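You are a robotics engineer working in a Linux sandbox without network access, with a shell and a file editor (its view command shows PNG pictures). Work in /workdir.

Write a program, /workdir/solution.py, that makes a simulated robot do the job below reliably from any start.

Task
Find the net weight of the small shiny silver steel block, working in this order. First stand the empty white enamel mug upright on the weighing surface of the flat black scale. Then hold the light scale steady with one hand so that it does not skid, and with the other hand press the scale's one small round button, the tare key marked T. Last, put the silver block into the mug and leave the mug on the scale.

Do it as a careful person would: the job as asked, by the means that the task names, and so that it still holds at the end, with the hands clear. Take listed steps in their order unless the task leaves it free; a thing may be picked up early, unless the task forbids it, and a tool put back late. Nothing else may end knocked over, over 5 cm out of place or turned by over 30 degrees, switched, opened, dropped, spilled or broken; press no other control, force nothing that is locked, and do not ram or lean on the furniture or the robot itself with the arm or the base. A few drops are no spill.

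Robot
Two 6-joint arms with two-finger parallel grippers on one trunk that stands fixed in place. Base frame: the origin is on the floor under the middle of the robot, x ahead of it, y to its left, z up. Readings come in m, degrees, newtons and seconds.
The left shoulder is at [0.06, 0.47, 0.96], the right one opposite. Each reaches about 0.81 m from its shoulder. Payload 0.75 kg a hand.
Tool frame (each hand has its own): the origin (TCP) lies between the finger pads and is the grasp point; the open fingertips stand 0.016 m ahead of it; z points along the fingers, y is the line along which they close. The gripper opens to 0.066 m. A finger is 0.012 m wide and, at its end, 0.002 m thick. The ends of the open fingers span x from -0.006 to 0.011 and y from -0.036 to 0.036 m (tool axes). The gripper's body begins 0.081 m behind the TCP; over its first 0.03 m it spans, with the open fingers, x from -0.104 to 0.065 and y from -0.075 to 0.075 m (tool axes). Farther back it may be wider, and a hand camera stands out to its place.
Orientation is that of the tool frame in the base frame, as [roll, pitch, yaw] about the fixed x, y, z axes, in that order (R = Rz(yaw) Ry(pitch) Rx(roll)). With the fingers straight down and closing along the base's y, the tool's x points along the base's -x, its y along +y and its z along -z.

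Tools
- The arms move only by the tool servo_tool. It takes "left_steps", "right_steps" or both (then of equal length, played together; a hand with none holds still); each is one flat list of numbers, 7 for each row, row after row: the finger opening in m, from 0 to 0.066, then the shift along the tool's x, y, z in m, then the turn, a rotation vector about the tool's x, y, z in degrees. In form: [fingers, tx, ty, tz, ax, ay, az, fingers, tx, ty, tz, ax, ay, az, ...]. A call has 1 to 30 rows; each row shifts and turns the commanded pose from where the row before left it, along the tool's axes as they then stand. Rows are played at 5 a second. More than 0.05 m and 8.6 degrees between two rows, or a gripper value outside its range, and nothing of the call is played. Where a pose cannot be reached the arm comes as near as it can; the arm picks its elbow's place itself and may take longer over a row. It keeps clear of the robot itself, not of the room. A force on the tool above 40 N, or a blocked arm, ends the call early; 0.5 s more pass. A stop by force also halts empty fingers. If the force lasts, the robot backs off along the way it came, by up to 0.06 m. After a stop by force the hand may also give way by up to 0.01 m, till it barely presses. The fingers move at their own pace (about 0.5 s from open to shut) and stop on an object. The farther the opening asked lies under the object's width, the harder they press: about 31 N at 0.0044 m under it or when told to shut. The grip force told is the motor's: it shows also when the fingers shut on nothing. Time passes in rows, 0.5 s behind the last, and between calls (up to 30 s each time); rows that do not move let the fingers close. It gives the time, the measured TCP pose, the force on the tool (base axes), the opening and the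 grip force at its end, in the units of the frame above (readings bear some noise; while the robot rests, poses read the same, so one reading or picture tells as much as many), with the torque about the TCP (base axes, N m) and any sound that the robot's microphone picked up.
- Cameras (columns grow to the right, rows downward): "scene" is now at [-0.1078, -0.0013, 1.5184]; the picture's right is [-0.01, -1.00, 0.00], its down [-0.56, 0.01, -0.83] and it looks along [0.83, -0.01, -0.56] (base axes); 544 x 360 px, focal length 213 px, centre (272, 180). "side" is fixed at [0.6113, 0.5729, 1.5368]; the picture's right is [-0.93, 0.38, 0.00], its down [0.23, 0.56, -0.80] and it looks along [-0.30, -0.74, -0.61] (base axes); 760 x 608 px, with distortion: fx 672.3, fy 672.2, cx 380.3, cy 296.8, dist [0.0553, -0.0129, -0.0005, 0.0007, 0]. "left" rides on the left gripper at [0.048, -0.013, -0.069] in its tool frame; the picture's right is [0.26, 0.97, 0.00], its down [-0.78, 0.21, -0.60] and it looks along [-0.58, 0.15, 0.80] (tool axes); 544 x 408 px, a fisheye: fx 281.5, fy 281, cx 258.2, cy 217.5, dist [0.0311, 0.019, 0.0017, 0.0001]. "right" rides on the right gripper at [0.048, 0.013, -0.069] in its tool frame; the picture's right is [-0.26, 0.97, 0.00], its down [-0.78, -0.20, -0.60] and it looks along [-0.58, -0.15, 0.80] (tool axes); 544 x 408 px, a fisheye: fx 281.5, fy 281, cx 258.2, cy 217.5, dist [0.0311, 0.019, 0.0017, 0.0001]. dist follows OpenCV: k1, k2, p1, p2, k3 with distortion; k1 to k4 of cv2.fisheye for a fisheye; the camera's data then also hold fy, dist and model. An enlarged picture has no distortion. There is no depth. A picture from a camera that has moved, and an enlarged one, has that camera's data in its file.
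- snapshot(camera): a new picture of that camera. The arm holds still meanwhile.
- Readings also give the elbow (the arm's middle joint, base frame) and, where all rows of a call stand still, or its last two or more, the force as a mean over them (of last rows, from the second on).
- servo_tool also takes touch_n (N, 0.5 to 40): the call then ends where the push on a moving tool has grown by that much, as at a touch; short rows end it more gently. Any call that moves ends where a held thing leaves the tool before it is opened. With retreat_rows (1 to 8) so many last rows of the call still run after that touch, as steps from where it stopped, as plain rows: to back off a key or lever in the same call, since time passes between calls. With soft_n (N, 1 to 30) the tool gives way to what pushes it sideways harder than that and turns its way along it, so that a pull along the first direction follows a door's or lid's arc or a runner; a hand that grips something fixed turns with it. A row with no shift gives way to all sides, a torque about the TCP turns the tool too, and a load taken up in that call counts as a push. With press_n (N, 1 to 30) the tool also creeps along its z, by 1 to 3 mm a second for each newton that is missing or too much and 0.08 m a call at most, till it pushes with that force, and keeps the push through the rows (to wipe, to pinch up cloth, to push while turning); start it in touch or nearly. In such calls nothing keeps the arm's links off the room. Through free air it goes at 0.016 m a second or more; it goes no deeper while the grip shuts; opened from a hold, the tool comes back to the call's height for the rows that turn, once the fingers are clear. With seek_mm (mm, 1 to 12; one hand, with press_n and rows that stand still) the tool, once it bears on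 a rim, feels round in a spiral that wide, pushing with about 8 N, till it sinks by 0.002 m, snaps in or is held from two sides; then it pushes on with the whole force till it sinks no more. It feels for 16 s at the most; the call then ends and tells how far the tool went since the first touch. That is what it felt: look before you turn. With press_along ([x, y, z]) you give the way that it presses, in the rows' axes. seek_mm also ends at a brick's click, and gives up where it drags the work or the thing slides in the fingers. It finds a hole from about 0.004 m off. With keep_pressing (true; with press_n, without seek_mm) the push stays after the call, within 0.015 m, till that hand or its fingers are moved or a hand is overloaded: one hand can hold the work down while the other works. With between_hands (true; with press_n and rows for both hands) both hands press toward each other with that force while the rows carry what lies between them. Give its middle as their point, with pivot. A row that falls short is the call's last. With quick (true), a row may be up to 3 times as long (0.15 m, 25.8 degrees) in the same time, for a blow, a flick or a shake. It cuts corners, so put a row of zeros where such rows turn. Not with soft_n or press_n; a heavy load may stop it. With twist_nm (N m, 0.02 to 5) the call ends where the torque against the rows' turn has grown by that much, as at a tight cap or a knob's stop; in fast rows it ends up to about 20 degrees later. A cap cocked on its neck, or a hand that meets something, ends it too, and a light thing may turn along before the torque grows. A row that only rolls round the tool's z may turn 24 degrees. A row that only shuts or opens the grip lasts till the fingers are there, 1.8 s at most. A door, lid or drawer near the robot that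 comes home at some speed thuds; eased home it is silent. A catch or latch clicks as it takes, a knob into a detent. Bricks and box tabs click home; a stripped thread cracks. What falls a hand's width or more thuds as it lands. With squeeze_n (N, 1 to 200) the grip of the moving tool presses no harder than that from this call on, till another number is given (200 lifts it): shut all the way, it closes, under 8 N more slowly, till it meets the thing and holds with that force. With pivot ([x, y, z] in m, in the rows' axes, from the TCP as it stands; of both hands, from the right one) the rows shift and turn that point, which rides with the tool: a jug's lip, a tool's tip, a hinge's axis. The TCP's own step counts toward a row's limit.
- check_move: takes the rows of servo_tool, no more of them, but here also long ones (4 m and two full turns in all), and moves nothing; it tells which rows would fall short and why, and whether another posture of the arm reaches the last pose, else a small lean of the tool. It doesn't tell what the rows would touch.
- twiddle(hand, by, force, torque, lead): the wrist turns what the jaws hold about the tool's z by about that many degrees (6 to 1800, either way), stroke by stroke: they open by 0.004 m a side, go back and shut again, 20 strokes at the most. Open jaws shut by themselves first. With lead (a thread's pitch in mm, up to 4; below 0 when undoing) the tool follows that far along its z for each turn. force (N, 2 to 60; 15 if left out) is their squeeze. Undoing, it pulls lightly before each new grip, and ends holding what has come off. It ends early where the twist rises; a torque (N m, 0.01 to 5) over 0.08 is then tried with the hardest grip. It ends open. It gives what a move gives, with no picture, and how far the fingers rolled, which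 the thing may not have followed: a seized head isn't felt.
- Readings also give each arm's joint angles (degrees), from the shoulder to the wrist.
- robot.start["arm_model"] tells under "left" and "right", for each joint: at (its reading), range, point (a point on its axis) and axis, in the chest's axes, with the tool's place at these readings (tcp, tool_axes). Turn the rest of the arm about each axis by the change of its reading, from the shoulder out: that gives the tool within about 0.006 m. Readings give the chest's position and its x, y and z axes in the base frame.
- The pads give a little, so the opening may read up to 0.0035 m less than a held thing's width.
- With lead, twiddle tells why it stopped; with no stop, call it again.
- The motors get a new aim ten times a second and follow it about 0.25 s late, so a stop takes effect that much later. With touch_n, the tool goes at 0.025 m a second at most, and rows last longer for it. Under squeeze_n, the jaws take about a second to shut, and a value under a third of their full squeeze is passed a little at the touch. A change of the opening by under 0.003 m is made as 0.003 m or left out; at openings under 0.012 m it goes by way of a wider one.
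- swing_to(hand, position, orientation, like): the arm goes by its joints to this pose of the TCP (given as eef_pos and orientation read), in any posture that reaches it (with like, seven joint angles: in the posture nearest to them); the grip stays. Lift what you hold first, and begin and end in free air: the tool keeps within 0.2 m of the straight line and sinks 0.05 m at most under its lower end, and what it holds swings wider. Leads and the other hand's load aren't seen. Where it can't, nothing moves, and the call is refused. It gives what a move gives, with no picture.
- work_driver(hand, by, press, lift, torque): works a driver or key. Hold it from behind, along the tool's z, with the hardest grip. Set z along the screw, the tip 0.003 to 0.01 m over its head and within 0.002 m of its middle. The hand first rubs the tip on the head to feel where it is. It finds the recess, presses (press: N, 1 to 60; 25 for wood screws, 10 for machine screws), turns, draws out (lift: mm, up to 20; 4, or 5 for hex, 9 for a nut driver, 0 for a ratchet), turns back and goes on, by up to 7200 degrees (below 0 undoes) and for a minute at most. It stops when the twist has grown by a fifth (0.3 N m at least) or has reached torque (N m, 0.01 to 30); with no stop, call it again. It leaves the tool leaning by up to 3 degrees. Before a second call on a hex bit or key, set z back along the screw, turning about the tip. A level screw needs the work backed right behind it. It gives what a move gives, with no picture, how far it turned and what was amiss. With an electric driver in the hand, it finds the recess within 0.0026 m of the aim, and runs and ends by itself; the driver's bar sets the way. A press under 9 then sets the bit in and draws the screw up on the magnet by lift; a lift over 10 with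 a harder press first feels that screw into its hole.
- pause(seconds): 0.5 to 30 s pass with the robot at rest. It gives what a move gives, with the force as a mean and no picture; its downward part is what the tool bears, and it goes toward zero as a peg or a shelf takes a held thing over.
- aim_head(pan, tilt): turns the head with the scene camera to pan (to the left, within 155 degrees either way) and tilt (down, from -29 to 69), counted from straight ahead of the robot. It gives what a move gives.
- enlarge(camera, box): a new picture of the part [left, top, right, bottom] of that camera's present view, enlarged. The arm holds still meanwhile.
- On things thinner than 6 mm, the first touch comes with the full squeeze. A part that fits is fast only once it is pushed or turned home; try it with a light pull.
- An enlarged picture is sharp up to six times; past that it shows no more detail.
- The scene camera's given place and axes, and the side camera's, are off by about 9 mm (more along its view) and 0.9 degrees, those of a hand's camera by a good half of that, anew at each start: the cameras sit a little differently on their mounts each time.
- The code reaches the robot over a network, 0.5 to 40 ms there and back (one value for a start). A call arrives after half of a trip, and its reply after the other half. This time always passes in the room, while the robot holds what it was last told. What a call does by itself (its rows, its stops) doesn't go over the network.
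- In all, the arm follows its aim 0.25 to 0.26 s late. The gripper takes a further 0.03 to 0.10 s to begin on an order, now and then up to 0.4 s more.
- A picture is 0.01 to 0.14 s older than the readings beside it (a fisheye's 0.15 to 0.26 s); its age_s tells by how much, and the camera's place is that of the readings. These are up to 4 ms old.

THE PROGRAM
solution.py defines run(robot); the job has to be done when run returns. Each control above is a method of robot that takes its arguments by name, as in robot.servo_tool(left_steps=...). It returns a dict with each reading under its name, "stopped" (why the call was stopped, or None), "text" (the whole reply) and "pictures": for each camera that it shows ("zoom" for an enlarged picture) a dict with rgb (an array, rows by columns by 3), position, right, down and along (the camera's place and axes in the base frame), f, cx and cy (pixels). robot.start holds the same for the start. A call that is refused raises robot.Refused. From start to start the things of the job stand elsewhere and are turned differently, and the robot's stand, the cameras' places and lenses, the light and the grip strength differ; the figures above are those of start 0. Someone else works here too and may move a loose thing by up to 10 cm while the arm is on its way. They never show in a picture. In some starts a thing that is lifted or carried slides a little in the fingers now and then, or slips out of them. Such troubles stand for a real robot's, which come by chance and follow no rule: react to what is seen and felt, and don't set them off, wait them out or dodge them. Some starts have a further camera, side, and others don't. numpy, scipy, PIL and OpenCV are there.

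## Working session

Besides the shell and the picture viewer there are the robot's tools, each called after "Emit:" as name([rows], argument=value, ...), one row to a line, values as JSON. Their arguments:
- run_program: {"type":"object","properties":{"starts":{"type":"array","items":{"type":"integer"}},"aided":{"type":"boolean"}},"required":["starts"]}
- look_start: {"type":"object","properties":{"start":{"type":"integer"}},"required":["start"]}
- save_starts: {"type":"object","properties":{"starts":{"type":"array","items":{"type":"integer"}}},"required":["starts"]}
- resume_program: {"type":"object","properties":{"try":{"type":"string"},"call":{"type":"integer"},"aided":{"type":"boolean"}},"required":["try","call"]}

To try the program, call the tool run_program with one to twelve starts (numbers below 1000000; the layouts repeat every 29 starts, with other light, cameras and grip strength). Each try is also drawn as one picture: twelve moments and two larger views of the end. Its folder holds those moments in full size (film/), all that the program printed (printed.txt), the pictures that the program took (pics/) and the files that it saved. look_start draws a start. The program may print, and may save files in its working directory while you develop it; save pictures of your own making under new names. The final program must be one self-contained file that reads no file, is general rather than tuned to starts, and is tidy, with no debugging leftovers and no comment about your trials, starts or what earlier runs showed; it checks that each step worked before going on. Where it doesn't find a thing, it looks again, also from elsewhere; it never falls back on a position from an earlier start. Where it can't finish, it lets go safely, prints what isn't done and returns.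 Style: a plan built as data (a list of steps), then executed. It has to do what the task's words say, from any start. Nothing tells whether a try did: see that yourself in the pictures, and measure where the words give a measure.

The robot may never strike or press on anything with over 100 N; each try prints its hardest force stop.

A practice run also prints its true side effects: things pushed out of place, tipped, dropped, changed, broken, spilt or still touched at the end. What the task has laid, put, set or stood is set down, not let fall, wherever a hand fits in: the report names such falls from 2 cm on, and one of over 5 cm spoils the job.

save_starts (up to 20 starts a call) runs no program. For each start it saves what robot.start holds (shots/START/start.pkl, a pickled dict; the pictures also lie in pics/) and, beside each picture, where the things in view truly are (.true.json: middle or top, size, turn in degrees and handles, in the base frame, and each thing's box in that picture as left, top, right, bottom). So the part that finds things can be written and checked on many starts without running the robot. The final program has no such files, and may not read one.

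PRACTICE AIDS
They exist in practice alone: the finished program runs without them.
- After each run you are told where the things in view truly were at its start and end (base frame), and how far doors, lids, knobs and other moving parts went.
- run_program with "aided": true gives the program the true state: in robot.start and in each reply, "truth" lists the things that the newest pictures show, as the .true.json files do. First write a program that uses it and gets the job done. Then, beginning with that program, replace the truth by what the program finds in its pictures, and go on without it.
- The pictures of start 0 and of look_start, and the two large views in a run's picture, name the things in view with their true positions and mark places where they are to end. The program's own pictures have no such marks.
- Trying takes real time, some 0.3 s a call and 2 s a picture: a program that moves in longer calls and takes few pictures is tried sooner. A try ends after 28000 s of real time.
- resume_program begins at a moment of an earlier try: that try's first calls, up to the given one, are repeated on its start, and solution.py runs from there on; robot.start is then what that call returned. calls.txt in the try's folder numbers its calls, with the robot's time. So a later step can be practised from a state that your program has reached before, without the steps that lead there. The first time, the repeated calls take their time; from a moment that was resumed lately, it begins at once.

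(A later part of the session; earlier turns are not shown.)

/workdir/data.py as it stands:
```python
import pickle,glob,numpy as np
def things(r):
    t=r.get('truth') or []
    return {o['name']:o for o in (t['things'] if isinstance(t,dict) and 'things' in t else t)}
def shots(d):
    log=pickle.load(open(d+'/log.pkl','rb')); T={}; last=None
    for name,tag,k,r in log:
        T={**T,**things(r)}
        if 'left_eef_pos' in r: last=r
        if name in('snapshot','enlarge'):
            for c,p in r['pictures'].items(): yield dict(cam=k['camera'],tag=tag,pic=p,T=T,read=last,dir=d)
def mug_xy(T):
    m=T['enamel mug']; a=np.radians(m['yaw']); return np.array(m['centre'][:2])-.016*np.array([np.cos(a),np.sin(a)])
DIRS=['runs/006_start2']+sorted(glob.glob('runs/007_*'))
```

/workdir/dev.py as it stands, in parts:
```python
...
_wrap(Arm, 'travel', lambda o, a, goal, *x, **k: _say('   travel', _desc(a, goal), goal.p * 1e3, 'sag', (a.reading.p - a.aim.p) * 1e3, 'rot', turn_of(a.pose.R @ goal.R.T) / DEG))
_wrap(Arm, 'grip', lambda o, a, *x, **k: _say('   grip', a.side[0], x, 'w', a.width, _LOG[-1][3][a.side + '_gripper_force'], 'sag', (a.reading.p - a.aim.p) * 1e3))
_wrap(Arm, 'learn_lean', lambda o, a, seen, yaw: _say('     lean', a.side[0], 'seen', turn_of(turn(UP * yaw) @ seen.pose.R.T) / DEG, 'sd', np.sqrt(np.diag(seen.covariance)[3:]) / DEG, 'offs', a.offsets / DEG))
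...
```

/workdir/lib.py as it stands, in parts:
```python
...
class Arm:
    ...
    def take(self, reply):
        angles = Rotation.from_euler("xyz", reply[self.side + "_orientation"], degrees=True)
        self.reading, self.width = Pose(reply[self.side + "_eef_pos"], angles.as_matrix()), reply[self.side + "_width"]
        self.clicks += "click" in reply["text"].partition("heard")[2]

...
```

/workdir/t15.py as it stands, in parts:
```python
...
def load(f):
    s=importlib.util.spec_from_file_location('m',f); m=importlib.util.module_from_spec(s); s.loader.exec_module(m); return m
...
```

Emit:
run_program(starts=[1030,1032,1033,1010], aided=true)

```text
start 1030: the program ran to its end; ended at 286 s after 216 calls; force stops 0; side effects: none; picture: runs/039_start1030/film.png
truly, at the start (base frame, m): enamel mug middle [0.51, -0.097, 0.94], turned 64.0 degrees; parts scale pan top [0.531, 0.194, 0.918], turned -56.0 degrees; parts scale middle [0.516, 0.184, 0.909], turned -56.0 degrees; parts scale tare button middle [0.476, 0.09, 0.919], slid to -0.0 (shut 0.0, open 0.002); steel spacer block middle [0.474, 0.013, 0.907], turned 140.0 degrees; dial gauge plunger middle [0.65, -0.29, 1.054], slid to -0.0 (shut 0.0, open 0.03); tinned lug on a board middle [0.5, -0.37, 0.911], turned -90.0 degrees
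truly, at the end (base frame, m): enamel mug middle [0.537, 0.202, 0.958], turned 50.0 degrees; parts scale pan top [0.531, 0.194, 0.918], turned -56.0 degrees; parts scale middle [0.516, 0.184, 0.909], turned -56.0 degrees; parts scale tare button middle [0.476, 0.09, 0.919], slid to -0.0 (shut 0.0, open 0.002); steel spacer block middle [0.53, 0.189, 0.929], turned 144.0 degrees; powder coated bracket middle [0.44, 0.55, 0.917], turned 100.0 degrees; wire splice with sleeve middle [0.5, -0.55, 0.907], turned 100.0 degrees; tinned lug on a board middle [0.5, -0.37, 0.911], turned -90.0 degrees; gummed carburetor middle [0.52, 0.65, 0.926], turned 105.0 degrees; solder spool middle [0.6, -0.403, 0.914], turned -90.0 degrees
truly, parts that move: parts scale tare button slides from 0 (shut) to 2 (open) mm: -0 at the start, -0 to 2 on the way, -0 at the end; dial gauge plunger slides from 0 (shut) to 30 (open) mm: -0 at the start, -0 to -0 on the way, -0 at the end; paint shaker switch turns from 0 (shut) to 50 (open) degrees: -0 at the start, -0 to -0 on the way, -0 at the end; screwdriver drawer slides from 0 (shut) to 328 (open) mm: -0 at the start, -0 to -0 on the way, -0 at the end; soldering station dial turns from 0 (shut) to 200 (open) degrees: 0 at the start, 0 to 0 on the way, 0 at the end; tape drawer slides from 0 (shut) to 328 (open) mm: 0 at the start, 0 to 0 on the way, 0 at the end; ultrasonic cleaner switch turns from 0 (shut) to 50 (open) degrees: -0 at the start, -0 to -0 on the way, -0 at the end; paint shaker cradle turns from -40 (shut) to 40 (open) degrees: -40 at the start, -40 to -40 on the way, -40 at the end
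Trying to put the block into the mug: the block can't be brought to its place
Done; the display shows a net weight of 140 g.

start 1032: the program ran to its end; ended at 225 s after 160 calls; force stops 1, the hardest at 40 N; side effects: none; picture: runs/039_start1032/film.png
truly, at the start (base frame, m): enamel mug middle [0.411, -0.183, 0.94], turned -75.0 degrees; parts scale pan top [0.515, 0.079, 0.918], turned 99.0 degrees; parts scale middle [0.533, 0.082, 0.909], turned 99.0 degrees; parts scale tare button middle [0.609, 0.15, 0.919], slid to -0.0 (shut 0.0, open 0.002); steel spacer block middle [0.388, -0.066, 0.907], turned 157.0 degrees; powder coated bracket middle [0.39, 0.45, 0.917], turned 100.0 degrees; gummed carburetor middle [0.47, 0.55, 0.926], turned 105.0 degrees; finishing rag middle [0.583, 0.264, 0.902], its own corners [[0.663, 0.229, 0.901], [0.659, 0.229, 0.903], [0.51, 0.231, 0.901], [0.507, 0.234, 0.901]], 55% lying open; rusty coat hook middle [0.45, 0.8, 0.919], turned 110.0 degrees
truly, at the end (base frame, m): enamel mug middle [0.514, 0.079, 0.958], turned -21.0 degrees; parts scale pan top [0.515, 0.079, 0.918], turned 99.0 degrees; parts scale middle [0.533, 0.082, 0.909], turned 99.0 degrees; parts scale tare button middle [0.609, 0.15, 0.919], slid to -0.0 (shut 0.0, open 0.002); steel spacer block middle [0.509, 0.069, 0.942], turned -56.0 degrees; powder coated bracket middle [0.39, 0.45, 0.917], turned 100.0 degrees; tinned lug on a board middle [0.45, -0.47, 0.911], turned -90.0 degrees; gummed carburetor middle [0.47, 0.55, 0.926], turned 105.0 degrees; wire splice with sleeve middle [0.45, -0.65, 0.907], turned 100.0 degrees; dial gauge plunger middle [0.6, -0.39, 1.054], slid to -0.0 (shut 0.0, open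 0.03); solder spool middle [0.55, -0.502, 0.914], turned -90.0 degrees; dial gauge stand middle [0.613, -0.39, 0.995], turned -90.0 degrees
truly, parts that move: parts scale tare button slides from 0 (shut) to 2 (open) mm: -0 at the start, -0 to 1.2 on the way, -0 at the end; dial gauge plunger slides from 0 (shut) to 30 (open) mm: -0 at the start, -0 to -0 on the way, -0 at the end; paint shaker switch turns from 0 (shut) to 50 (open) degrees: -0 at the start, -0 to -0 on the way, -0 at the end; tape drawer slides from 0 (shut) to 328 (open) mm: 0 at the start, 0 to 0 on the way, 0 at the end; paint shaker cradle turns from -40 (shut) to 40 (open) degrees: -40 at the start, -40 to -40 on the way, -40 at the end; screwdriver drawer slides from 0 (shut) to 328 (open) mm: -0 at the start, -0 to -0 on the way, -0 at the end; soldering station dial turns from 0 (shut) to 200 (open) degrees: 0 at the start, 0 to 0 on the way, 0 at the end; ultrasonic cleaner switch turns from 0 (shut) to 50 (open) degrees: -0 at the start, -0 to -0 on the way, -0 at the end
Done; the display shows a net weight of 140 g.

start 1033: the program ran to its end; ended at 1155 s after 788 calls; force stops 0; side effects: shopmug tipped; picture: runs/039_start1033/film.png
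truly, at the start (base frame, m): enamel mug middle [0.441, -0.182, 0.94], turned -120.0 degrees; parts scale pan top [0.539, 0.027, 0.918], turned 155.0 degrees; parts scale middle [0.547, 0.043, 0.909], turned 155.0 degrees; parts scale tare button middle [0.534, 0.144, 0.919], slid to -0.0 (shut 0.0, open 0.002); steel spacer block middle [0.373, 0.083, 0.907], turned -39.0 degrees; dial gauge plunger middle [0.6, -0.34, 1.054], slid to -0.0 (shut 0.0, open 0.03); tinned lug on a board middle [0.45, -0.42, 0.911], turned -90.0 degrees
truly, at the end (base frame, m): enamel mug middle [0.471, -0.132, 0.935], turned -115.0 degrees; parts scale pan top [0.539, 0.027, 0.918], turned 155.0 degrees; parts scale middle [0.547, 0.043, 0.909], turned 155.0 degrees; parts scale tare button middle [0.534, 0.144, 0.919], slid to -0.0 (shut 0.0, open 0.002); steel spacer block middle [0.373, 0.083, 0.907], turned -39.0 degrees; powder coated bracket middle [0.39, 0.5, 0.917], turned 100.0 degrees; tinned lug on a board middle [0.45, -0.42, 0.911], turned -90.0 degrees; gummed carburetor middle [0.47, 0.6, 0.926], turned 105.0 degrees; wire splice with sleeve middle [0.45, -0.6, 0.907], turned 100.0 degrees; dial gauge plunger middle [0.6, -0.34, 1.054], slid to -0.0 (shut 0.0, open 0.03); solder spool middle [0.55, -0.453, 0.914], turned -90.0 degrees; dial gauge stand middle [0.613, -0.34, 0.995], turned -90.0 degrees; finishing rag middle [0.583, 0.314, 0.902], its own corners [[0.663, 0.278, 0.901], [0.659, 0.278, 0.903], [0.51, 0.281, 0.901], [0.507, 0.284, 0.901]], 55% lying open
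truly, parts that move: parts scale tare button slides from 0 (shut) to 2 (open) mm: -0 at the start, -0 to -0 on the way, -0 at the end; dial gauge plunger slides from 0 (shut) to 30 (open) mm: -0 at the start, -0 to -0 on the way, -0 at the end; paint shaker switch turns from 0 (shut) to 50 (open) degrees: -0 at the start, -0 to -0 on the way, -0 at the end; screwdriver drawer slides from 0 (shut) to 328 (open) mm: -0 at the start, -0 to -0 on the way, -0 at the end; soldering station dial turns from 0 (shut) to 200 (open) degrees: 0 at the start, 0 to 0 on the way, 0 at the end; paint shaker cradle turns from -40 (shut) to 40 (open) degrees: -40 at the start, -40 to -40 on the way, -40 at the end; tape drawer slides from 0 (shut) to 328 (open) mm: 0 at the start, 0 to 0 on the way, 0 at the end; ultrasonic cleaner switch turns from 0 (shut) to 50 (open) degrees: -0 at the start, -0 to -0 on the way, -0 at the end
Trying to stand the mug on the scale: the right arm was stopped: stopped in row 2 (right hand): the held thing left the tool; the commanded pose is now the measured one
Trying to stand the mug on the scale: the mug was not found
Trying to stand the mug on the scale: the mug was not found
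Trying to stand the mug on the scale: the mug was not found
Trying to stand the mug on the scale: the mug was not found
Trying to stand the mug on the scale: the mug was not found
Trying to stand the mug on the scale: the mug was not found
Trying to stand the mug on the scale: the mug was not found
Trying to stand the mug on the scale: the mug was not found
Trying to stand the mug on the scale: the mug was not found
Trying to stand the mug on the scale: the mug was not found
Trying to stand the mug on the scale: the mug was not found
Trying to stand the mug on the scale: the mug was not found
Trying to stand the mug on the scale: the mug was not found
Trying to stand the mug on the scale: the mug was not found
Trying to stand the mug on the scale: the mug was not found
Trying to stand the mug on the scale: the mug was not found
Trying to stand the mug on the scale: the mug was not found
Trying to stand the mug on the scale: the mug was not found
Trying to stand the mug on the scale: the mug was not found
Trying to stand the mug on the scale: the mug was not found
Trying to stand the mug on the scale: the mug was not found
Trying to stand the mug on the scale: the mug was not found
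Trying to stand the mug on the scale: the mug was not found
Trying to stand the mug on the scale: the mug was not found
Trying to stand the mug on the scale: the mug was not found
Trying to stand the mug on the scale: the mug was not found
Not done: stand the mug on the scale; hold the scale and press its tare key; put the block into the mug

start 1010: the program ran to its end; ended at 231 s after 172 calls; force stops 0; side effects: none; picture: runs/039_start1010/film.png
truly, at the start (base frame, m): enamel mug middle [0.506, -0.138, 0.94], turned -115.0 degrees; parts scale pan top [0.617, 0.098, 0.918], turned -114.0 degrees; parts scale middle [0.6, 0.105, 0.909], turned -114.0 degrees; hydraulic shop press middle [-2.08, -0.47, 0.765], turned 90.0 degrees; parts scale tare button middle [0.499, 0.089, 0.919], slid to -0.0 (shut 0.0, open 0.002); steel spacer block middle [0.396, 0.096, 0.907], turned 175.0 degrees; dial gauge plunger middle [0.65, -0.29, 1.054], slid to -0.0 (shut 0.0, open 0.03); tinned lug on a board middle [0.5, -0.37, 0.911], turned -90.0 degrees
truly, at the end (base frame, m): enamel mug middle [0.612, 0.099, 0.958], turned -79.0 degrees; parts scale pan top [0.617, 0.098, 0.918], turned -114.0 degrees; parts scale middle [0.6, 0.105, 0.909], turned -114.0 degrees; hydraulic shop press middle [-2.08, -0.47, 0.765], turned 90.0 degrees; parts scale tare button middle [0.499, 0.089, 0.919], slid to -0.0 (shut 0.0, open 0.002); steel spacer block middle [0.623, 0.106, 0.942], turned -34.0 degrees; powder coated bracket middle [0.44, 0.55, 0.917], turned 100.0 degrees; wire splice with sleeve middle [0.5, -0.55, 0.907], turned 100.0 degrees; tinned lug on a board middle [0.5, -0.37, 0.911], turned -90.0 degrees; gummed carburetor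 middle [0.52, 0.65, 0.926], turned 105.0 degrees; solder spool middle [0.6, -0.403, 0.914], turned -90.0 degrees; dial gauge plunger middle [0.65, -0.29, 1.054], slid to -0.0 (shut 0.0, open 0.03)
truly, parts that move: parts scale tare button slides from 0 (shut) to 2 (open) mm: -0 at the start, -0 to 1.1 on the way, -0 at the end; dial gauge plunger slides from 0 (shut) to 30 (open) mm: -0 at the start, -0 to -0 on the way, -0 at the end; paint shaker switch turns from 0 (shut) to 50 (open) degrees: -0 at the start, -0 to -0 on the way, -0 at the end; screwdriver drawer slides from 0 (shut) to 328 (open) mm: -0 at the start, -0 to -0 on the way, -0 at the end; soldering station dial turns from 0 (shut) to 200 (open) degrees: 0 at the start, 0 to 0 on the way, 0 at the end; tape drawer slides from 0 (shut) to 328 (open) mm: 0 at the start, 0 to 0 on the way, 0 at the end; paint shaker cradle turns from -40 (shut) to 40 (open) degrees: -40 at the start, -40 to -40 on the way, -40 at the end; ultrasonic cleaner switch turns from 0 (shut) to 50 (open) degrees: -0 at the start, -0 to -0 on the way, -0 at the end
Done; the display shows a net weight of 140 g.
```

```bash
cd /workdir; cat nv; sed -n 1,70p runs/039_start1033/notes.txt | cut -c1-200; cat /tmp/bash_jobs.1000/6ed366f3da0f/stdout | tail -20
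```

```text
#!/bin/bash
# brief notes: nv RUN [from to] (with a range: everything)
if [ -z "$2" ]; then grep -E 'SURVEY|SETBACK|plan|grip|!!|MEASURE|REFUSED|Error|READ' $1/notes.txt | sed -E 's/ +/ /g; s/np.float64//; s/sag \[[^]]*\]//' | cut -c1-140
else awk -v a=$2 -v b=$3 '$1>=a && $1<=b' $1/notes.txt | sed -E 's/ +/ /g' | cut -c1-150; fi
  6   5.2      locate scale 0.91 215/180 sd 1.9
  7   5.2      locate mug None
  8   5.2      locate mug 1.00 88/88 sd 2.2
  9   5.2      locate block 1.00 44/44 sd 1.7
  9   5.2 SURVEY scale [ 4.  -4.8  0. ] -0.8 mug [ 4.  -6.5 -0.2] 6.0 block [ 2.8 -2.6  1.3] -0.7 end 0.8
 11  11.6      nudge r miss [2.1 1.2 0.1] sag [ -0.2  -3.5 -10.1] rot [ 0.2 -0.2 -0.2] F [-13.8, -17.2, -8.4] w 0.0661
 11  11.6    travel r[t29 r8 s0.563] [ 458.9  -50.1 1080.2] sag [ -0.2  -3.5 -10.1] rot [ 0.2 -0.2 -0.2]
 14  12.6      locate scale 1.00 209/180 sd 0.3
 14  12.6      lean r seen [-0.4  1.1  1.9] sd [0.2 0.3 0.1] offs [ 0.1  0.6  0.7  0.3 -0.8]
 14  12.6   MEASURE r scale ok scale [4.2 2.4 3.2] -1.8 mug [4.1 0.7 3.1] 6.0 block [3.  4.6 4.5] -0.7
 16  18.8      nudge r miss [ 0.1 -0.5  0.1] sag [  2.9   1.3 -18.8] rot [ 0.2  0.1 -0.2] F [16.5, 8.9, 7.5] w 0.0661
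 16  18.8    travel r[t19 r108 s0.545] [ 450.3 -201.7 1080.2] sag [  2.9   1.3 -18.8] rot [ 0.2  0.1 -0.2]
 19  19.8      locate scale 1.00 20/180 sd 3.6
 20  19.8      locate mug 1.00 88/88 sd 0.4
 20  19.8   MEASURE r mug ok scale [4.2 2.4 3.2] -1.8 mug [ 1.9 -0.4 -5.8] 6.0 block [3.  4.6 4.5] -0.7
 20  19.8   plan Move 5.1 goal t45 grip t45
 22  27.7      nudge r miss [ 0.5 -0.7 -1.2] sag [-1.  -0.7 -3. ] rot [-0.1  0.1 -0.1] F [3.1, 2.0, 6.7] w 0.0661
 22  27.7    travel r[t45 r-89 s0.512] [ 491.4 -170.2 1007.6] sag [-1.  -0.7 -3. ] rot [-0.1  0.1 -0.1]
 25  28.7      locate scale 0.70 102/180 sd 4.0
 25  28.7      lean r seen [-4.2  5.2 -0.5] sd [0.5 0.6 0.3] offs [ 0.4  2.1 -0.6  0.   1.8]
 26  28.7      locate mug 0.99 70/88 sd 0.2
 26  28.7   MEASURE r mug ok scale [ -8.7 -26.   -1. ] -2.9 mug [-4.4  2.  -4.9] -3.0 block [ -9.9 -23.9   0.3] -0.7
 27  30.2    grip r (0.044,) w 0.0441 0.0 sag [-1.1 -1.1 -7.1]
 28  31.3      nudge r miss [ 0.2 -1.1 -5.9] sag [  1.4  -2.7 -22.6] rot [-0.4  0.9  0. ] F [19.2, 5.7, 0.5] w 0.0441
 29  32.2      nudge r miss [ 0.9 -0.   0.9] sag [ 1.  -3.1 -4.5] rot [ 0.3 -0.2  0.1] F [3.8, -0.1, 6.1] w 0.0441
 30  33.1      nudge r miss [0.2 0.8 1. ] sag [ 1.1 -2.4 -3.3] rot [ 0.3 -0.3  0.1] F [3.1, 0.4, 5.7] w 0.0441
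 31  34.1      nudge r miss [-0.4  0.4 -0.5] sag [ 0.6 -2.1 -3.9] rot [ 0.3  0.  -0.3] F [-2.1, -1.9, 5.0] w 0.0441
 32  35.4    grip r (0,) w 0.0087 25.7 sag [ 0.4 -2.  -4.3]
 33  37.1      nudge r miss [-0.8 -0.4 -9.2] sag [  0.6  -1.6 -28.6] rot [-0.7  0.3  0.2] F [-0.9, 0.4, -9.4] w 0.0046
 34  38.4      nudge r miss [ 0.4 -1.1 -6.4] sag [  2.7  -0.4 -27.6] rot [-0.5  0.5  0.2] F [20.0, 8.5, 0.0] w 0.0046
 35  39.9      nudge r miss [-1.  -0.3  0.3] sag [ -2.3  -2.6 -10.7] rot [0.2 0.3 0. ] F [-14.7, -10.0, -2.5] w 0.0038
 36  41.4      nudge r miss [-0.9 -2.2  0.1] sag [ -1.3  -4.4 -10.3] rot [-0.2  0.1  0.2] F [-16.0, -17.8, -4.9] w 0.0027
 38  41.4      locate scale 0.82 154/180 sd 0.9
 38  41.4    READ place scale head 0.82 154 off 1
 39  41.4      locate scale 0.82 154/180 sd 0.9
 40  42.6      nudge r miss [-0.4 -0.1 -2.3] sag [  2.7  -0.7 -27.3] rot [-0.3  0.2  0. ] F [17.1, 17.1, 3.3] w 0.0027
 41  44.1    !! servo_tool stopped in row 2 (right hand): the held thing left the tool; the commanded pose is now the measured one 
 41  44.1 SETBACK the right arm was stopped: stopped in row 2 (right hand): the held thing left the tool; the commanded pose is now the measured one
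 42  45.9      nudge r miss [-0.1  0.   8.3] sag [  3.3   1.8 -15.1] rot [ 0.7 -0.8  0. ] F [11.6, 10.9, -1.4] w 0.0
 47  50.6      locate scale 0.91 215/180 sd 1.9
 48  50.6      locate mug None
 49  50.6      locate mug None
 51  55.6      nudge l miss [ 1.7 -0.9 -5.3] sag [  5.7   0.4 -18.4] rot [0.2 0.4 0.2] F [17.7, -11.3, 8.3] w 0.0661
 51  55.6    travel l[t20 r-114 s0.537] [ 417.6  150.  1069.3] sag [  5.7   0.4 -18.4] rot [0.2 0.4 0.2]
 54  56.6      locate mug None
 55  56.6      locate mug None
 57  62.2      nudge l miss [1.5 1.4 1.2] sag [  3.3   0.7 -17. ] rot [ 0.1 -0.1  0. ] F [14.4, -7.6, 7.5] w 0.0661
 57  62.2    travel l[t20 r-12 s0.568] [ 536.7  184.8 1061.1] sag [  3.3   0.7 -17. ] rot [ 0.1 -0.1  0. ]
 60  63.2      locate mug None
 61  63.2      locate mug None
 63  68.2      nudge l miss [0.2 0.4 0.2] sag [  4.9   1.1 -17.5] rot [0.  0.2 0.5] F [22.4, -3.9, 7.9] w 0.0661
 63  68.2    travel l[t19 r-74 s0.526] [ 449.6  321.4 1070.1] sag [  4.9   1.1 -17.5] rot [0.  0.2 0.5]
 66  69.2      locate mug None
 67  69.2      locate mug None
 68  71.1      nudge l miss [ 0.4 -0.  -0.9] sag [ 0.8 -0.3 -8. ] rot [-0.2  0.1 -0.2] F [-20.9, 2.8, -13.1] w 0.0661
 73  79.8      nudge r miss [ 1.8  2.2 -0.7] sag [-0.8 -1.3 -7.9] rot [ 0.3  0.1 -0.3] F [-15.7, -11.7, -8.5] w 0.0657
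 73  79.8    travel r[t19 r117 s0.548] [ 413.  -131.1 1077.6] sag [-0.8 -1.3 -7.9] rot [ 0.3  0.1 -0.3]
 76  80.8      locate mug None
 77  80.8      locate mug None
 79  86.6      nudge r miss [ 0.8 -0.5  0.1] sag [  3.6   3.  -23.2] rot [ 0.  -0.1  0.2] F [21.0, 13.4, 9.1] w 0.0657
 79  86.6    travel r[t19 r-9 s0.559] [ 522.2 -180.  1061.3] sag [  3.6   3.  -23.2] rot [ 0.  -0.1  0.2]
 82  87.6      locate mug None
 83  87.6      locate mug None
 83  87.6 SETBACK the mug was not found
 84  89.4      nudge r miss [-1.7 -0.1  0.6] sag [-1.7  0.7 -8.4] rot [ 0.1 -0.2  0.3] F [-21.5, -11.5, -12.7] w 0.0657
 89  93.5      locate scale 0.91 215/180 sd 1.9
 90  93.5      locate mug None
 91  93.5      locate mug None
 93  98.6      nudge l miss [-0.6 -0.5 -1.9] sag [  3.7   0.5 -15.4] rot [0.2 0.4 0. ] F [12.0, -7.6, 6.5] w 0.0661
 93  98.6    travel l[t20 r-114 s0.537] [ 417.5  149.9 1069.1] sag [  3.7   0.5 -15.4] rot [0.2 0.4 0. ]
1594 lib.py
464
5 scale by [-48.  70.] push0.8 lm0.2(t12) !tare !tare !tare !tare !tare FAIL-tare
5 scale by [15. 60.] push1.2 lm0.3(t12) !tare !tare !tare !tare !tare FAIL-tare
18  rm4.2(t0) lm2.9(t37) T6 !place rb1.0(t37) lb5.7(t39)
18 block by [41. 36.] rm4.4(t0) lm3.0(t37) T6 !place rb1.2(t50) lb5.7(t40)
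24 block by [53. 41.] rm3.3(t22) lm4.8(t45) T3 !place !place !place !place !place FAIL-block
24 mug by [ 75. -40.] rm3.2(t29) lm4.7(t45) T3 rb1.9(t50) !place rb2.0(t38) !place rb1.2(t37) !place rb1.4(t37) !place rb1.1(t37) !place FAIL-block
28 scale by [13. 47.] push1.7 lm0.4(t12) !tare !tare !tare !tare !tare FAIL-tare
```

View /workdir/runs/039_start1033/film.png

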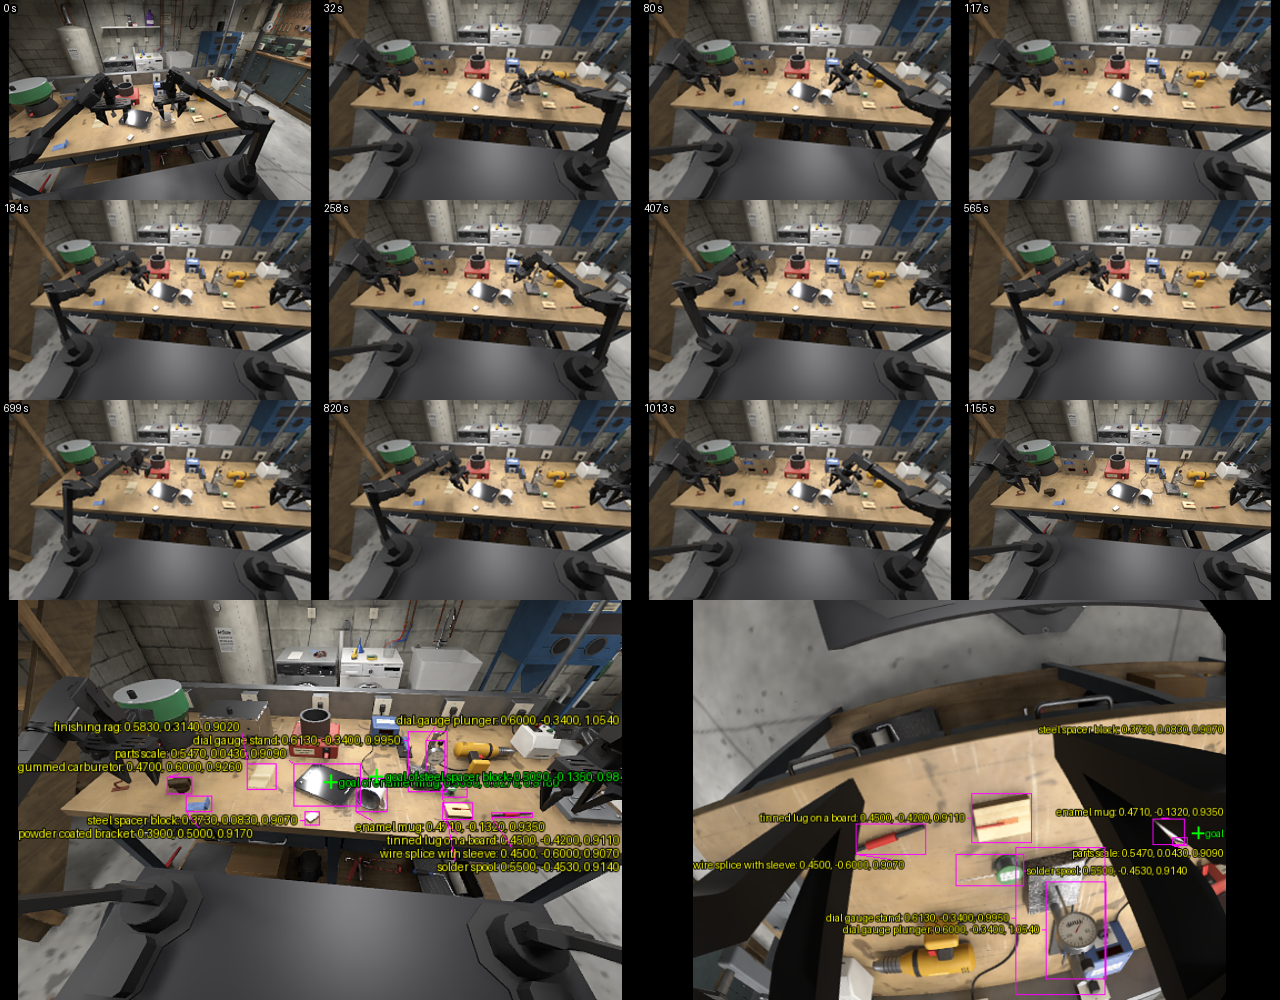

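```bash
cd /workdir; for r in 1030 1032 1010; do echo == $r; ./nv runs/039_start$r | grep -E 'plan|SETBACK|grip . \(0,\)|!!|SURVEY' | cut -c1-130; done; ./nv runs/039_start1032 28 50 | grep -E 'nudge|grip'; cat tr.py | head -40
```

```text
== 1030
 9 5.2 SURVEY scale [-1.3 7.6 0. ] 1.1 mug [ 0.6 11.1 -0.2] -7.0 block [0.4 8.4 1.2] 0.8 end 1.1
 20 20.8 plan Move 6.6 goal t22 grip t22
 33 36.3 grip r (0,) w 0.0043 32.7 
 60 68.2 plan Move 3.4 goal t37 grip t37
 72 79.1 grip l (0,) w 0.0062 32.7 
 96 100.7 SURVEY scale [-1.1 7.6 0. ] 1.1 mug [-0.9 8.9 -0.4] -2.0 block [0.6 8.5 1.2] 0.7 end 4.4
107 115.6 plan Tare 3.8 left False
125 129.2 grip l (0,) w 0.0 24.9 
143 147.5 grip r (0,) w 0.0 24.7 
154 160.6 !! servo_tool None : click
168 175.7 SURVEY scale [-0.4 7.6 0. ] 1.2 mug [-0.1 9. -0.4] -2.0 block [1. 8.5 1.2] 0.4 end 9.2
173 175.7 SURVEY scale [-0.4 7.5 0. ] 1.2 mug [-0.2 9. -0.4] -2.0 block [1. 8.5 1.2] 0.7 end 10.1
184 189.3 plan Move inf
184 189.3 SETBACK the block can't be brought to its place
192 196.5 SURVEY scale [-0.3 7.6 0. ] 1.2 mug [ 0.1 9. -0.4] -2.0 block [1.1 8.5 1.2] 0.6 end 12.9
203 208.8 plan Move 2.2 goal t37 grip t37
218 220.1 grip r (0,) w 0.0394 33.0 
246 249.9 plan Move 2.5 goal t15 grip t50
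261 265.8 grip l (0,) w 0.0293 33.4 
284 284.9 SURVEY scale [-0. 7.6 0. ] 1.2 mug [ 0.7 8.8 -0.4] -2.0 end 18.8
== 1032
 9 4.4 SURVEY scale [-9.3 -3. 0. ] 0.4 mug [-5.2 -8.3 -0.5] 6.0 block [-8.1 -5.1 1.3] -0.3 end 0.5
 20 19.0 plan Move 7.8 goal t45 grip t45
 32 33.1 grip r (0,) w 0.0077 22.4 
 40 40.8 !! servo_tool stopped in row 2 (right hand): the force on the tool passed its limit at 40 N (the readings are from after 
 57 61.7 SURVEY scale [-9.8 -3.1 0. ] 0.5 mug [-7.5 -4.7 0.5] 3.0 block [-9.3 -5. 1.2] -0.1 end 3.0
 71 80.0 plan Tare 5.8 right False
 84 94.2 grip r (0,) w 0.0 17.0 
112 117.3 grip l (0,) w 0.0 16.6 
121 127.2 !! servo_tool None : click stops so far: 1, the hardest at 40 N
135 143.8 SURVEY scale [-9.8 -3. 0. ] 0.5 mug [-7.3 -4.6 0.4] 3.0 block [-9.2 -5. 1.2] -0.1 end 6.4
149 156.2 SURVEY scale [-9.8 -3.1 0. ] 0.5 mug [-7.3 -4.6 0.4] 3.0 block [-9.2 -5. 1.2] -0.1 end 7.9
160 171.5 plan Move 4.2 goal t31 grip t39
175 187.8 grip l (0,) w 0.0294 23.2 
199 212.0 SURVEY scale [-9.9 -3.1 0. ] 0.5 mug [-6.6 -4.3 0.2] 3.0 end 9.0
== 1010
 9 5.2 SURVEY scale [-4.3 -0.9 0. ] 0.6 mug [-2.6 -4.5 -0.4] 7.0 block [-3.7 -1.4 1. ] 1.1 end 0.3
 20 20.5 plan Move 3.2 goal t30 grip t30
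 32 35.4 grip r (0,) w 0.0053 32.4 
 59 62.4 plan Move 4.0 goal t37 grip t37
 71 73.5 grip l (0,) w 0.0059 32.1 
 93 92.5 SURVEY scale [-4. -0.8 0. ] -0.1 mug [-0.7 -2.2 -0.5] 6.0 block [-4. -1.5 1. ] 1.1 end 5.4
107 111.0 plan Tare 3.0 left False
125 120.5 grip l (0,) w 0.0 25.3 
152 143.4 grip r (0,) w 0.0 25.0 
160 152.7 !! servo_tool None : click
174 168.2 SURVEY scale [-3.8 -0.8 0. ] 0.8 mug [-0.4 -2.4 -0.4] 6.0 block [-3.7 -1.4 1. ] 1.2 end 11.2
179 168.2 SURVEY scale [-4.1 -0.8 0. ] 0.8 mug [-0.8 -2.5 -0.4] 6.0 block [-4.3 -1.5 1.1] 1.1 end 12.3
190 185.9 plan Move 9.1 goal t40 grip t24
206 207.1 grip l (0,) w 0.0295 31.8 
228 229.3 SURVEY scale [-4. -0.8 0. ] 0.8 mug [-0.1 -2.1 -0.4] 7.0 end 13.5
 28 28.8 nudge r miss [-0.8 -0.8 1.1] sag [-2. -5. -6.9] rot [ 0.4 0.3 -0.1] F [-6.4, -9.3, -0.1] w 0.0442
 29 29.9 nudge r miss [ 0.8 -0.6 -0.6] sag [-0.9 -0.5 -1.3] rot [-0. -0.2 -0. ] F [0.5, 2.7, 6.1] w 0.0442
 30 30.8 nudge r miss [-0.3 0.7 -1.6] sag [-1.6 0.1 -3. ] rot [-0.1 -0.1 -0.1] F [-0.9, 2.0, 5.4] w 0.0442
 31 31.8 nudge r miss [-0.9 -0.5 -1.1] sag [-2.4 -0.3 -4.1] rot [-0.1 0.3 -0.2] F [-2.9, -2.3, 3.5] w 0.0442
 32 33.1 grip r (0,) w 0.0077 22.4 sag [-1.5 -0.2 -3.9]
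 33 34.4 nudge r miss [-0.6 -0.3 -9.5] sag [ 0. -1.5 -27.3] rot [-0.3 0.9 -0.3] F [0.6, -2.2, -11.6] w 0.007
 34 35.9 nudge r miss [-0.4 0.2 -0.2] sag [ -3.5 -2.7 -14.2] rot [-0.1 -0.2 0.1] F [-11.4, -12.9, -3.6] w 0.007
 35 37.5 nudge r miss [-0.9 0.7 1.2] sag [ -3.8 -1.3 -13.9] rot [0.2 0.1 0.3] F [-14.9, -17.7, -7.2] w 0.007
 36 39.0 nudge r miss [ 0.5 -0.3 -2.9] sag [ -2.1 -0. -17. ] rot [-0.1 0.1 -0.3] F [-24.1, -27.6, -10.1] w 0.007
 42 46.7 nudge r miss [-1.1 -2.1 8.3] sag [ -1.5 0.7 -20. ] rot [ 0.2 -0.3 0.2] F [6.0, 7.5, 3.9] w 0.007
 43 47.6 nudge r miss [ 0.6 -0.2 -2.7] sag [ -2.1 -1.1 -15.6] rot [ 0.1 0.3 -0.1] F [-15.3, -16.9, -4.0] w 0.007
 44 48.5 nudge r miss [ 0.4 -0.8 -2.1] sag [ -0.5 -2.9 -16.1] rot [-0.4 0.2 -0.1] F [-17.4, -22.9, -5.1] w 0.007
 45 49.6 nudge r miss [ 1.5 0.5 -0.4] sag [ 0.7 -2.6 -13.8] rot [ 0.1 -0.4 0. ] F [-8.0, -9.6, -0.9] w 0.007
 46 50.6 nudge r miss [-0.7 1. -0.4] sag [ 0.6 -1.2 -12.1] rot [ 0. -0.1 -0.1] F [2.9, 0.5, 3.6] w 0.007
 47 51.5 nudge r miss [-1.7 -0.8 -1. ] sag [ -1. -1.9 -13. ] rot [-0.2 0.3 -0.1] F [-16.3, -18.0, -3.5] w 0.007
 48 52.5 nudge r miss [ 0. 1.5 -0.1] sag [ -2.1 -1.1 -14.3] rot [ 0. -0.1 0.2] F [-22.3, -26.9, -7.0] w 0.007
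 49 54.6 grip r (0.031,) w 0.031 0.1 sag [ -2.3 -1.1 -14.1]
 50 56.4 nudge r miss [-0.3 0.3 -6.5] sag [ 0.3 4.7 -33.3] rot [-0.4 0.3 -0.1] F [16.7, 21.6, 2.1] w 0.031
# true motion of the three things in an aided run: tr.py RUN [threshold mm]
import pickle,sys,numpy as np
from data import *
last={}; th=float(sys.argv[2]) if len(sys.argv)>2 else 2
for i,(n,t,k,r) in enumerate(pickle.load(open(sys.argv[1]+'/log.pkl','rb'))):
    T=things(r)
    for name in('enamel mug','parts scale','steel spacer block'):
        if name in T:
            o=T[name]; p=np.array([*(mug_xy(T) if 'mug' in name else o['centre'][:2]),o['centre'][2]])*1e3
            if name not in last or np.linalg.norm(p-last[name])>th:
                if len(sys.argv)<4 or int(sys.argv[3])<=i+1<=int(sys.argv[4]): print(i+1,n[:5],name.split()[-1],p.round().astype(int),o['yaw'],o['tilt'])
                last[name]=p
```

```bash
cd /workdir; python tr.py runs/039_start1033 1 1 50; echo; python tr.py runs/039_start1032 1 1 60; sed -n 28,46p runs/039_start1033/calls.txt | cut -c1-150; ls runs/039_start1033/film runs/039_start1033/pics | head -40
```

```text
1 swing mug [ 449 -168  940] -120.0 0
1 swing scale [547  43 909] 155.0 0
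1 swing block [373  83 907] -39.0 0
32 servo mug [ 452 -162  940] -127.0 1
33 servo mug [ 465 -145  946] -138.0 25
34 servo mug [ 480 -119  948] -151.0 23
35 servo mug [507 -92 949] -175.0 36
36 servo mug [533 -77 956] -174.0 70
40 servo mug [527 -86 952] -169.0 75
41 servo mug [ 478 -117  935] -115.0 88

1 swing mug [ 407 -168  940] -75.0 0
1 swing scale [533  82 909] 99.0 0
1 swing block [388 -66 907] 157.0 0
32 servo mug [ 410 -164  940] -69.0 1
33 servo mug [ 410 -162  976] -70.0 3
34 servo mug [443 -84 986] -54.0 3
35 servo mug [472  -4 989] -38.0 4
36 servo mug [502  77 986] -24.0 4
40 servo mug [498  68 972] -23.0 4
41 swing mug [497  66 968] -23.0 4
42 servo mug [497  65 992] -23.0 4
43 servo mug [499  68 980] -24.0 4
44 servo mug [500  71 972] -24.0 4
45 servo mug [502  75 968] -24.0 4
46 servo mug [500  77 964] -24.0 4
47 servo mug [500  77 959] -24.0 4
48 servo mug [502  79 959] -23.0 4
49 servo mug [501  81 958] -21.0 0
28 41.4 s enlarge
29 42.6 s servo_tool
30 44.1 s servo_tool
31 45.9 s servo_tool
32 46.5 s servo_tool
33 49.9 s servo_tool
34 50.6 s swing_to
35 50.6 s enlarge
36 54.7 s servo_tool
37 55.6 s servo_tool
38 56.6 s pause
39 56.6 s snapshot
40 61.2 s servo_tool
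41 62.2 s servo_tool
42 63.2 s pause
43 63.2 s snapshot
44 67.3 s servo_tool
45 68.2 s servo_tool
46 69.2 s pause
runs/039_start1033/film:
00_0s.png
01_32s.png
02_80s.png
03_117s.png
04_184s.png
05_258s.png
06_407s.png
07_565s.png
08_699s.png
09_820s.png
10_1013s.png
11_1155s.png

runs/039_start1033/pics:
000_left.json
000_left.png
000_right.json
000_right.png
000_scene.json
000_scene.png
000_side.json
000_side.png
005_scene.json
005_scene.png
006_zoom.json
006_zoom.png
011_right.json
011_right.png
016_right.json
016_right.png
021_right.json
021_right.png
034_zoom.json
034_zoom.png
043_zoom.json
043_zoom.png
048_left.json
048_left.png
053_left.json
```

```bash
cd /workdir; cat > t20.py <<'E'
import pickle,glob,sys,numpy as np,re,os
from data import *
from scipy.spatial.transform import Rotation as Ro
for d in sorted(glob.glob('runs/0[2-9][0-9]_*')):
    if not os.path.exists(d+'/log.pkl'): continue
    L=[e for e in pickle.load(open(d+'/log.pkl','rb')) if e[0]!='locate']
    for side in('left','right'):
        i=1
        while i<len(L):
            n,_,k,r=L[i]
            w=r.get(side+'_width'); st=k.get(side+'_steps') if n=='servo_tool' else None
            pw=next((L[j][3][side+'_width'] for j in range(i-1,-1,-1) if side+'_width' in L[j][3]),0)
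            if st and st[0]==0 and 0.04<pw<0.05 and w<0.015:
                R=Ro.from_euler('xyz',r[side+'_orientation'],degrees=True).as_matrix()
                out=[]; 
                while i<len(L) and not (L[i][0]=='servo_tool' and L[i][2].get(side+'_steps',[0])[0]>0):
                    r=L[i][3]
                    if L[i][0]=='servo_tool':
                        T=things(r) if r.get('truth') else {}
                        s='%.1f'%(r[side+'_width']*1e3)+('/%d'%T['enamel mug']['tilt'] if 'enamel mug' in T else '')
                        if not out or s!=out[-1]: out.append(s)
                        if r.get('stopped') and 'left the' in r['stopped']: out.append('LEFT')
                    i+=1
                print(d[5:].replace('start',''),side[0],'t%d'%np.degrees(np.arccos(-R[2,2])),'g%d'%r.get(side+'_gripper_force',0),*out[:9])
            i+=1
E
python t20.py > /tmp/t20.txt; wc -l /tmp/t20.txt; sort -k3.2n /tmp/t20.txt | cut -c1-110
```

```text
131 /tmp/t20.txt
021_20 l t21 g32 3.5/0 3.5/2 3.5/1
021_23 l t38 g33 4.9/1 4.8/4 4.8/3
021_23 r t2 g33 3.8/0 3.4/2 3.4/3 3.4/2 3.4/3 3.4/1 3.6/0
021_30 l t21 g33 4.1/1 4.1/3 4.1/2 4.1/3 4.1/2 4.1/1
021_30 r t13 g33 3.7/0 3.3/2 3.3/3
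021_34 l t13 g23 4.0/0 4.0/2 4.0/1
021_39 l t23 g32 3.8/1 3.6/2 3.6/3 3.6/2 3.6/3 3.6/2 3.6/1 3.7/1
021_47 r t36 g22 6.4/1 6.4/2 6.4/1
022_39 l t23 g33 4.0/1 3.8/2 3.8/3 3.8/2
022_57 l t10 g33 2.7/0 2.5/2 2.5/3 2.5/2 2.5/3 2.5/2 2.5/3 2.5/2 2.5/1
022_58 l t37 g33 5.9/2 5.9/3 5.9/4 5.9/3 5.9/2 5.9/1
022_58 r t2 g32 3.8/0 3.8/1
022_60 l t27 g19 4.4/1
022_60 r t20 g19 4.7/0 4.4/1 4.4/2 4.4/3 4.4/2 4.4/1 4.7/1 4.7/0
022_61 l t31 g32 5.5/0 5.5/1 5.1/2 5.1/3 5.1/2
022_62 l t35 g32 6.0/2 5.5/5 5.5/4 5.5/3
022_64 l t12 g33 2.8/0 2.4/2 2.4/1 2.8/0
022_65 l t22 g22 4.5/1 4.0/3 4.0/2 4.0/3 4.0/2
022_65 r t0 g22 4.1/0 3.9/3 3.9/1 3.9/0 3.9/1 3.9/0
023_66 l t29 g32 5.0/1 4.8/2 4.8/3 4.8/2
023_69 l t32 g33 5.3/1 10.5/20 4.3/3 4.3/2
023_69 r t1 g32 3.7/0 3.7/1 3.4/1
023_70 l t21 g33 3.2/1 3.2/2 3.2/0 3.2/1
023_70 r t2 g32 2.7/0 2.5/0 2.5/1 2.5/2 2.5/3 2.5/4 2.5/3
023_70 r t2 g33 4.3/0 7.1/15 1.5/42
023_71 l t11 g29 4.0/2 4.0/4 3.6/4 3.6/3 4.0/3 4.0/2
023_71 r t36 g28 5.0/2 5.0/3
023_72 l t38 g33 5.9/1 5.7/3 5.7/2
023_72 r t1 g33 3.8/0 3.8/1 3.8/2 3.6/2 3.6/0 3.6/1
023_74 l t31 g32 5.0/1 4.8/3 4.8/2 5.0/1
023_74 r t22 g32 4.2/0 4.2/3 4.2/2 4.2/1
023_75 l t29 g32 5.0/1 4.7/3 4.7/2
023_75 r t36 g32 4.7/1 4.7/2 4.7/1
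023_77 l t14 g33 3.0/0 3.0/1 3.0/0
023_77 l t23 g32 3.7/0 3.7/1 3.7/0 3.7/1 3.7/0 3.7/1
023_79 l t12 g24 4.0/1 4.0/2 4.0/1 4.0/2 4.0/1 4.0/0
023_79 r t11 g24 3.7/0 3.7/1 3.7/0 3.7/1 3.7/0
024_125 l t36 g32 6.0/1 5.6/3 5.6/2
024_125 r t12 g32 3.8/0 3.8/1 3.6/0 3.8/1 3.6/0
024_129 r t36 g33 6.1/1 5.8/2 5.8/1 5.8/2
024_131 l t36 g32 6.1/0 5.9/2
024_131 r t22 g32 3.4/0 3.2/2 3.2/1 3.2/2 3.2/1
024_135 l t23 g28 3.4/1 3.4/2 3.4/1 3.4/0 3.5/0
024_136 l t30 g32 4.6/1 4.6/3 4.2/2 4.2/3 4.2/2
024_138 l t36 g33 5.3/2 5.2/2
024_138 r t1 g32 3.2/0 3.0/2 3.0/1 2.9/1 3.0/1
024_139 l t34 g21 5.0/1 4.7/3 4.7/1
024_139 r t2 g22 4.5/0 4.0/3 4.0/2 4.0/3 4.0/2 4.0/1
024_140 l t35 g32 5.7/2 5.7/3 5.7/2 5.7/1 5.7/2
024_140 r t22 g33 3.8/1 3.6/2 3.6/3 3.6/2 3.6/1
024_141 l t38 g23 5.9/0 5.6/3 5.6/2 5.6/1 5.9/1
024_141 l t39 g23 5.3/1 4.9/4 4.9/6 5.3/0
024_142 l t31 g33 5.2/1 5.2/2 5.2/3 5.2/2 5.2/1
024_143 l t27 g33 3.7/1 3.7/2 3.7/1
024_143 r t0 g32 3.7/0 3.3/4 3.3/3
025_150 l t1 g21 3.1/0 2.9/2 2.9/1 3.1/0
025_150 l t13 g21 4.0/0 4.0/1 4.0/2 4.0/1 4.0/0
025_151 l t22 g32 3.4/0 3.4/1 3.4/0 3.4/1 3.4/0 3.4/1
025_152 l t31 g27 5.5/1 5.5/2 5.5/3 5.5/2 5.5/3 5.5/2
025_152 r t0 g27 4.0/0 3.7/2 3.7/1
025_155 l t22 g28 4.2/1 3.8/3 3.8/2 3.8/1 4.2/0 3.8/1
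025_157 l t37 g25 6.6/0 6.6/2 6.6/1 6.6/2 6.6/1 6.6/2
025_159 l t38 g32 4.8/1 4.5/3 4.5/2 4.5/3 4.5/2
025_159 r t1 g33 3.9/0 3.9/2 3.9/1 3.6/1
025_160 l t36 g33 4.9/2 4.6/2 4.6/3
025_164 l t23 g21 3.6/1 3.4/1 3.4/2 3.4/1 3.4/0 3.6/0 3.4/0
025_165 l t21 g30 3.9/0 3.6/3 3.6/2 3.6/3 3.6/2 3.8/1 3.9/0
025_170 l t39 g30 5.6/0 5.2/3 5.1/3 5.0/3 5.0/2
025_171 l t31 g32 5.6/1 5.6/2 5.6/3 5.4/2 5.4/1 5.6/0
025_173 l t10 g33 3.2/0 6.6/16 2.8/5 2.8/4 2.8/3
026_150 l t11 g20 3.2/1 3.1/3 3.1/2 3.1/1
026_151 l t22 g31 3.4/1 3.2/2 3.2/1
026_155 l t22 g28 3.5/1 3.2/2 3.2/1 3.2/2 3.2/1
026_165 l t21 g29 3.7/0 3.5/1
026_174 l t37 g33 6.3/1 6.3/2 6.3/1 6.3/2 6.3/1
026_174 r t11 g33 2.8/0 2.8/2 2.7/1 2.7/2 2.7/1 2.8/0 2.7/1
026_175 l t28 g32 5.1/0 5.1/1 5.1/2 4.6/3
026_176 l t36 g30 5.4/2 5.4/3 4.6/5
026_176 r t21 g23 4.6/0 4.5/2 0.0/23 0.0/0 LEFT 0.0/0
026_177 l t38 g26 5.3/1 4.3/10 3.8/10 4.6/5
026_177 r t1 g25 3.1/0 2.6/3 2.6/2 2.6/3 2.6/4 2.6/3 2.6/4 2.9/2
027_155 l t22 g29 3.2/1 3.2/2 3.2/3 2.8/4 2.8/3
027_178 l t35 g21 6.2/1 6.1/2 6.1/3 6.1/2 6.1/3 6.1/2 6.2/1 6.4/0
027_179 l t11 g26 2.8/0 2.6/2 2.4/3 2.4/4 2.6/3 2.8/3 2.8/2
027_180 l t22 g32 3.6/0 3.4/2 3.2/2 2.8/4 2.8/3 2.8/4
027_181 l t37 g26 6.5/2 6.5/3 6.3/3 6.3/2
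027_181 r t0 g26 3.8/1 3.8/0 3.8/1
027_182 l t22 g20 4.4/0 4.2/2 3.8/5 3.8/6 3.8/5
027_182 r t10 g21 4.2/0 4.2/1 4.2/3 4.2/1 4.4/0
027_182 r t11 g21 2.7/0 2.5/2 2.5/4 2.5/5 2.9/2 2.7/2
027_183 l t35 g33 5.0/2 5.0/3 5.0/2 5.0/1
027_183 r t22 g33 4.3/0 4.0/1 4.0/0 4.0/1
027_39 l t22 g33 3.4/0 3.0/2 3.0/3 3.0/2 3.0/1 3.1/1 3.2/1
028_184 l t23 g30 3.2/0 3.0/1 3.0/2 3.0/1 3.0/2 3.0/1
028_185 l t38 g28 6.2/1 5.9/3 5.9/2 5.6/3 5.6/4 5.0/7
028_185 r t1 g28 3.9/0 3.9/2 3.9/1 3.9/2 3.9/1
028_186 l t37 g32 5.0/1 5.0/2 5.0/3 5.0/2
028_187 l t0 g20 4.8/0 3.5/4 3.5/5 3.5/3 4.2/1 4.5/0
028_187 r t36 g20 4.8/1 4.8/2 4.8/1 4.8/2 4.8/1 4.8/2
028_188 l t38 g32 4.9/2 4.9/3 4.6/5 4.2/8 4.2/7 4.2/8 3.8/8 4.2/8
028_188 r t1 g32 3.5/0 3.5/1
028_189 l t36 g33 5.6/0 5.6/1 5.6/2 5.6/1 5.3/1
028_189 r t21 g33 4.3/1 4.3/2 4.3/1
028_190 l t38 g33 5.9/1 5.6/3 5.6/2
028_190 r t2 g32 3.8/0 3.8/2 3.8/1 3.8/2 3.8/1 3.8/0
028_191 l t29 g31 3.9/1 3.9/2 3.9/1
028_191 r t21 g31 4.5/1 4.2/3 4.2/2 4.2/3 4.2/2 4.2/1 4.5/1
028_191 r t36 g32 6.3/0 6.3/1 6.3/2 6.3/1 6.3/0 6.3/1
028_192 r t37 g33 4.6/1 4.4/1 4.4/2 4.4/1
028_193 l t14 g33 2.9/0 2.6/2 2.9/0
028_193 l t24 g32 3.4/0 3.4/1 3.4/0 3.1/0
028_194 l t29 g32 4.2/0 4.0/3 4.0/2
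028_195 l t36 g33 5.3/1 5.0/3 5.0/4 5.0/3 5.0/4 5.0/3 5.0/4
029_155 l t22 g29 3.5/0 3.2/2 3.2/1 3.2/0
029_178 l t20 g21 4.0/0 4.0/1 4.0/0 4.0/1 4.0/0 4.0/1 4.0/0
029_178 l t35 g21 6.4/1 6.2/2 6.2/3 6.2/2 6.8/0
029_195 l t37 g33 5.9/1 5.9/3 5.9/2 5.9/1
029_39 l t1 g32 4.0/0 3.8/2 3.8/1 4.0/0
029_39 l t22 g33 3.4/1 3.1/3 3.1/4 3.1/2 3.1/3 3.1/2 3.2/2
036_1006 l t21 g32 4.2/0 4.2/1
036_1017 l t36 g33 4.5/1 4.2/3 4.2/2 4.5/1
036_1018 l t31 g26 4.9/0 4.7/2 4.7/3 4.7/2 4.7/3 4.7/2
036_1019 l t35 g25 6.2/0 6.2/2 6.2/3 6.2/1
036_1021 l t22 g27 4.1/0 4.1/1 4.1/0 4.1/1 4.1/0
036_1023 l t30 g28 4.3/1 4.3/2 4.3/1
039_1010 l t34 g31 5.9/1 5.9/2 5.9/1
039_1010 r t30 g32 5.3/2 5.3/3 5.3/2 5.3/3 5.3/2
039_1030 l t36 g32 6.2/0 6.2/1 6.2/2 6.2/0 6.2/1 6.2/0 6.2/1
039_1030 r t21 g33 4.3/2 4.3/4 4.3/3 4.3/2 4.3/3
039_1032 r t45 g23 7.7/1 7.0/3 7.0/4
039_1033 r t46 g18 8.7/1 4.6/25 4.6/23 3.8/36 2.7/70 2.7/75 0.0/88 LEFT 0.0/88
```

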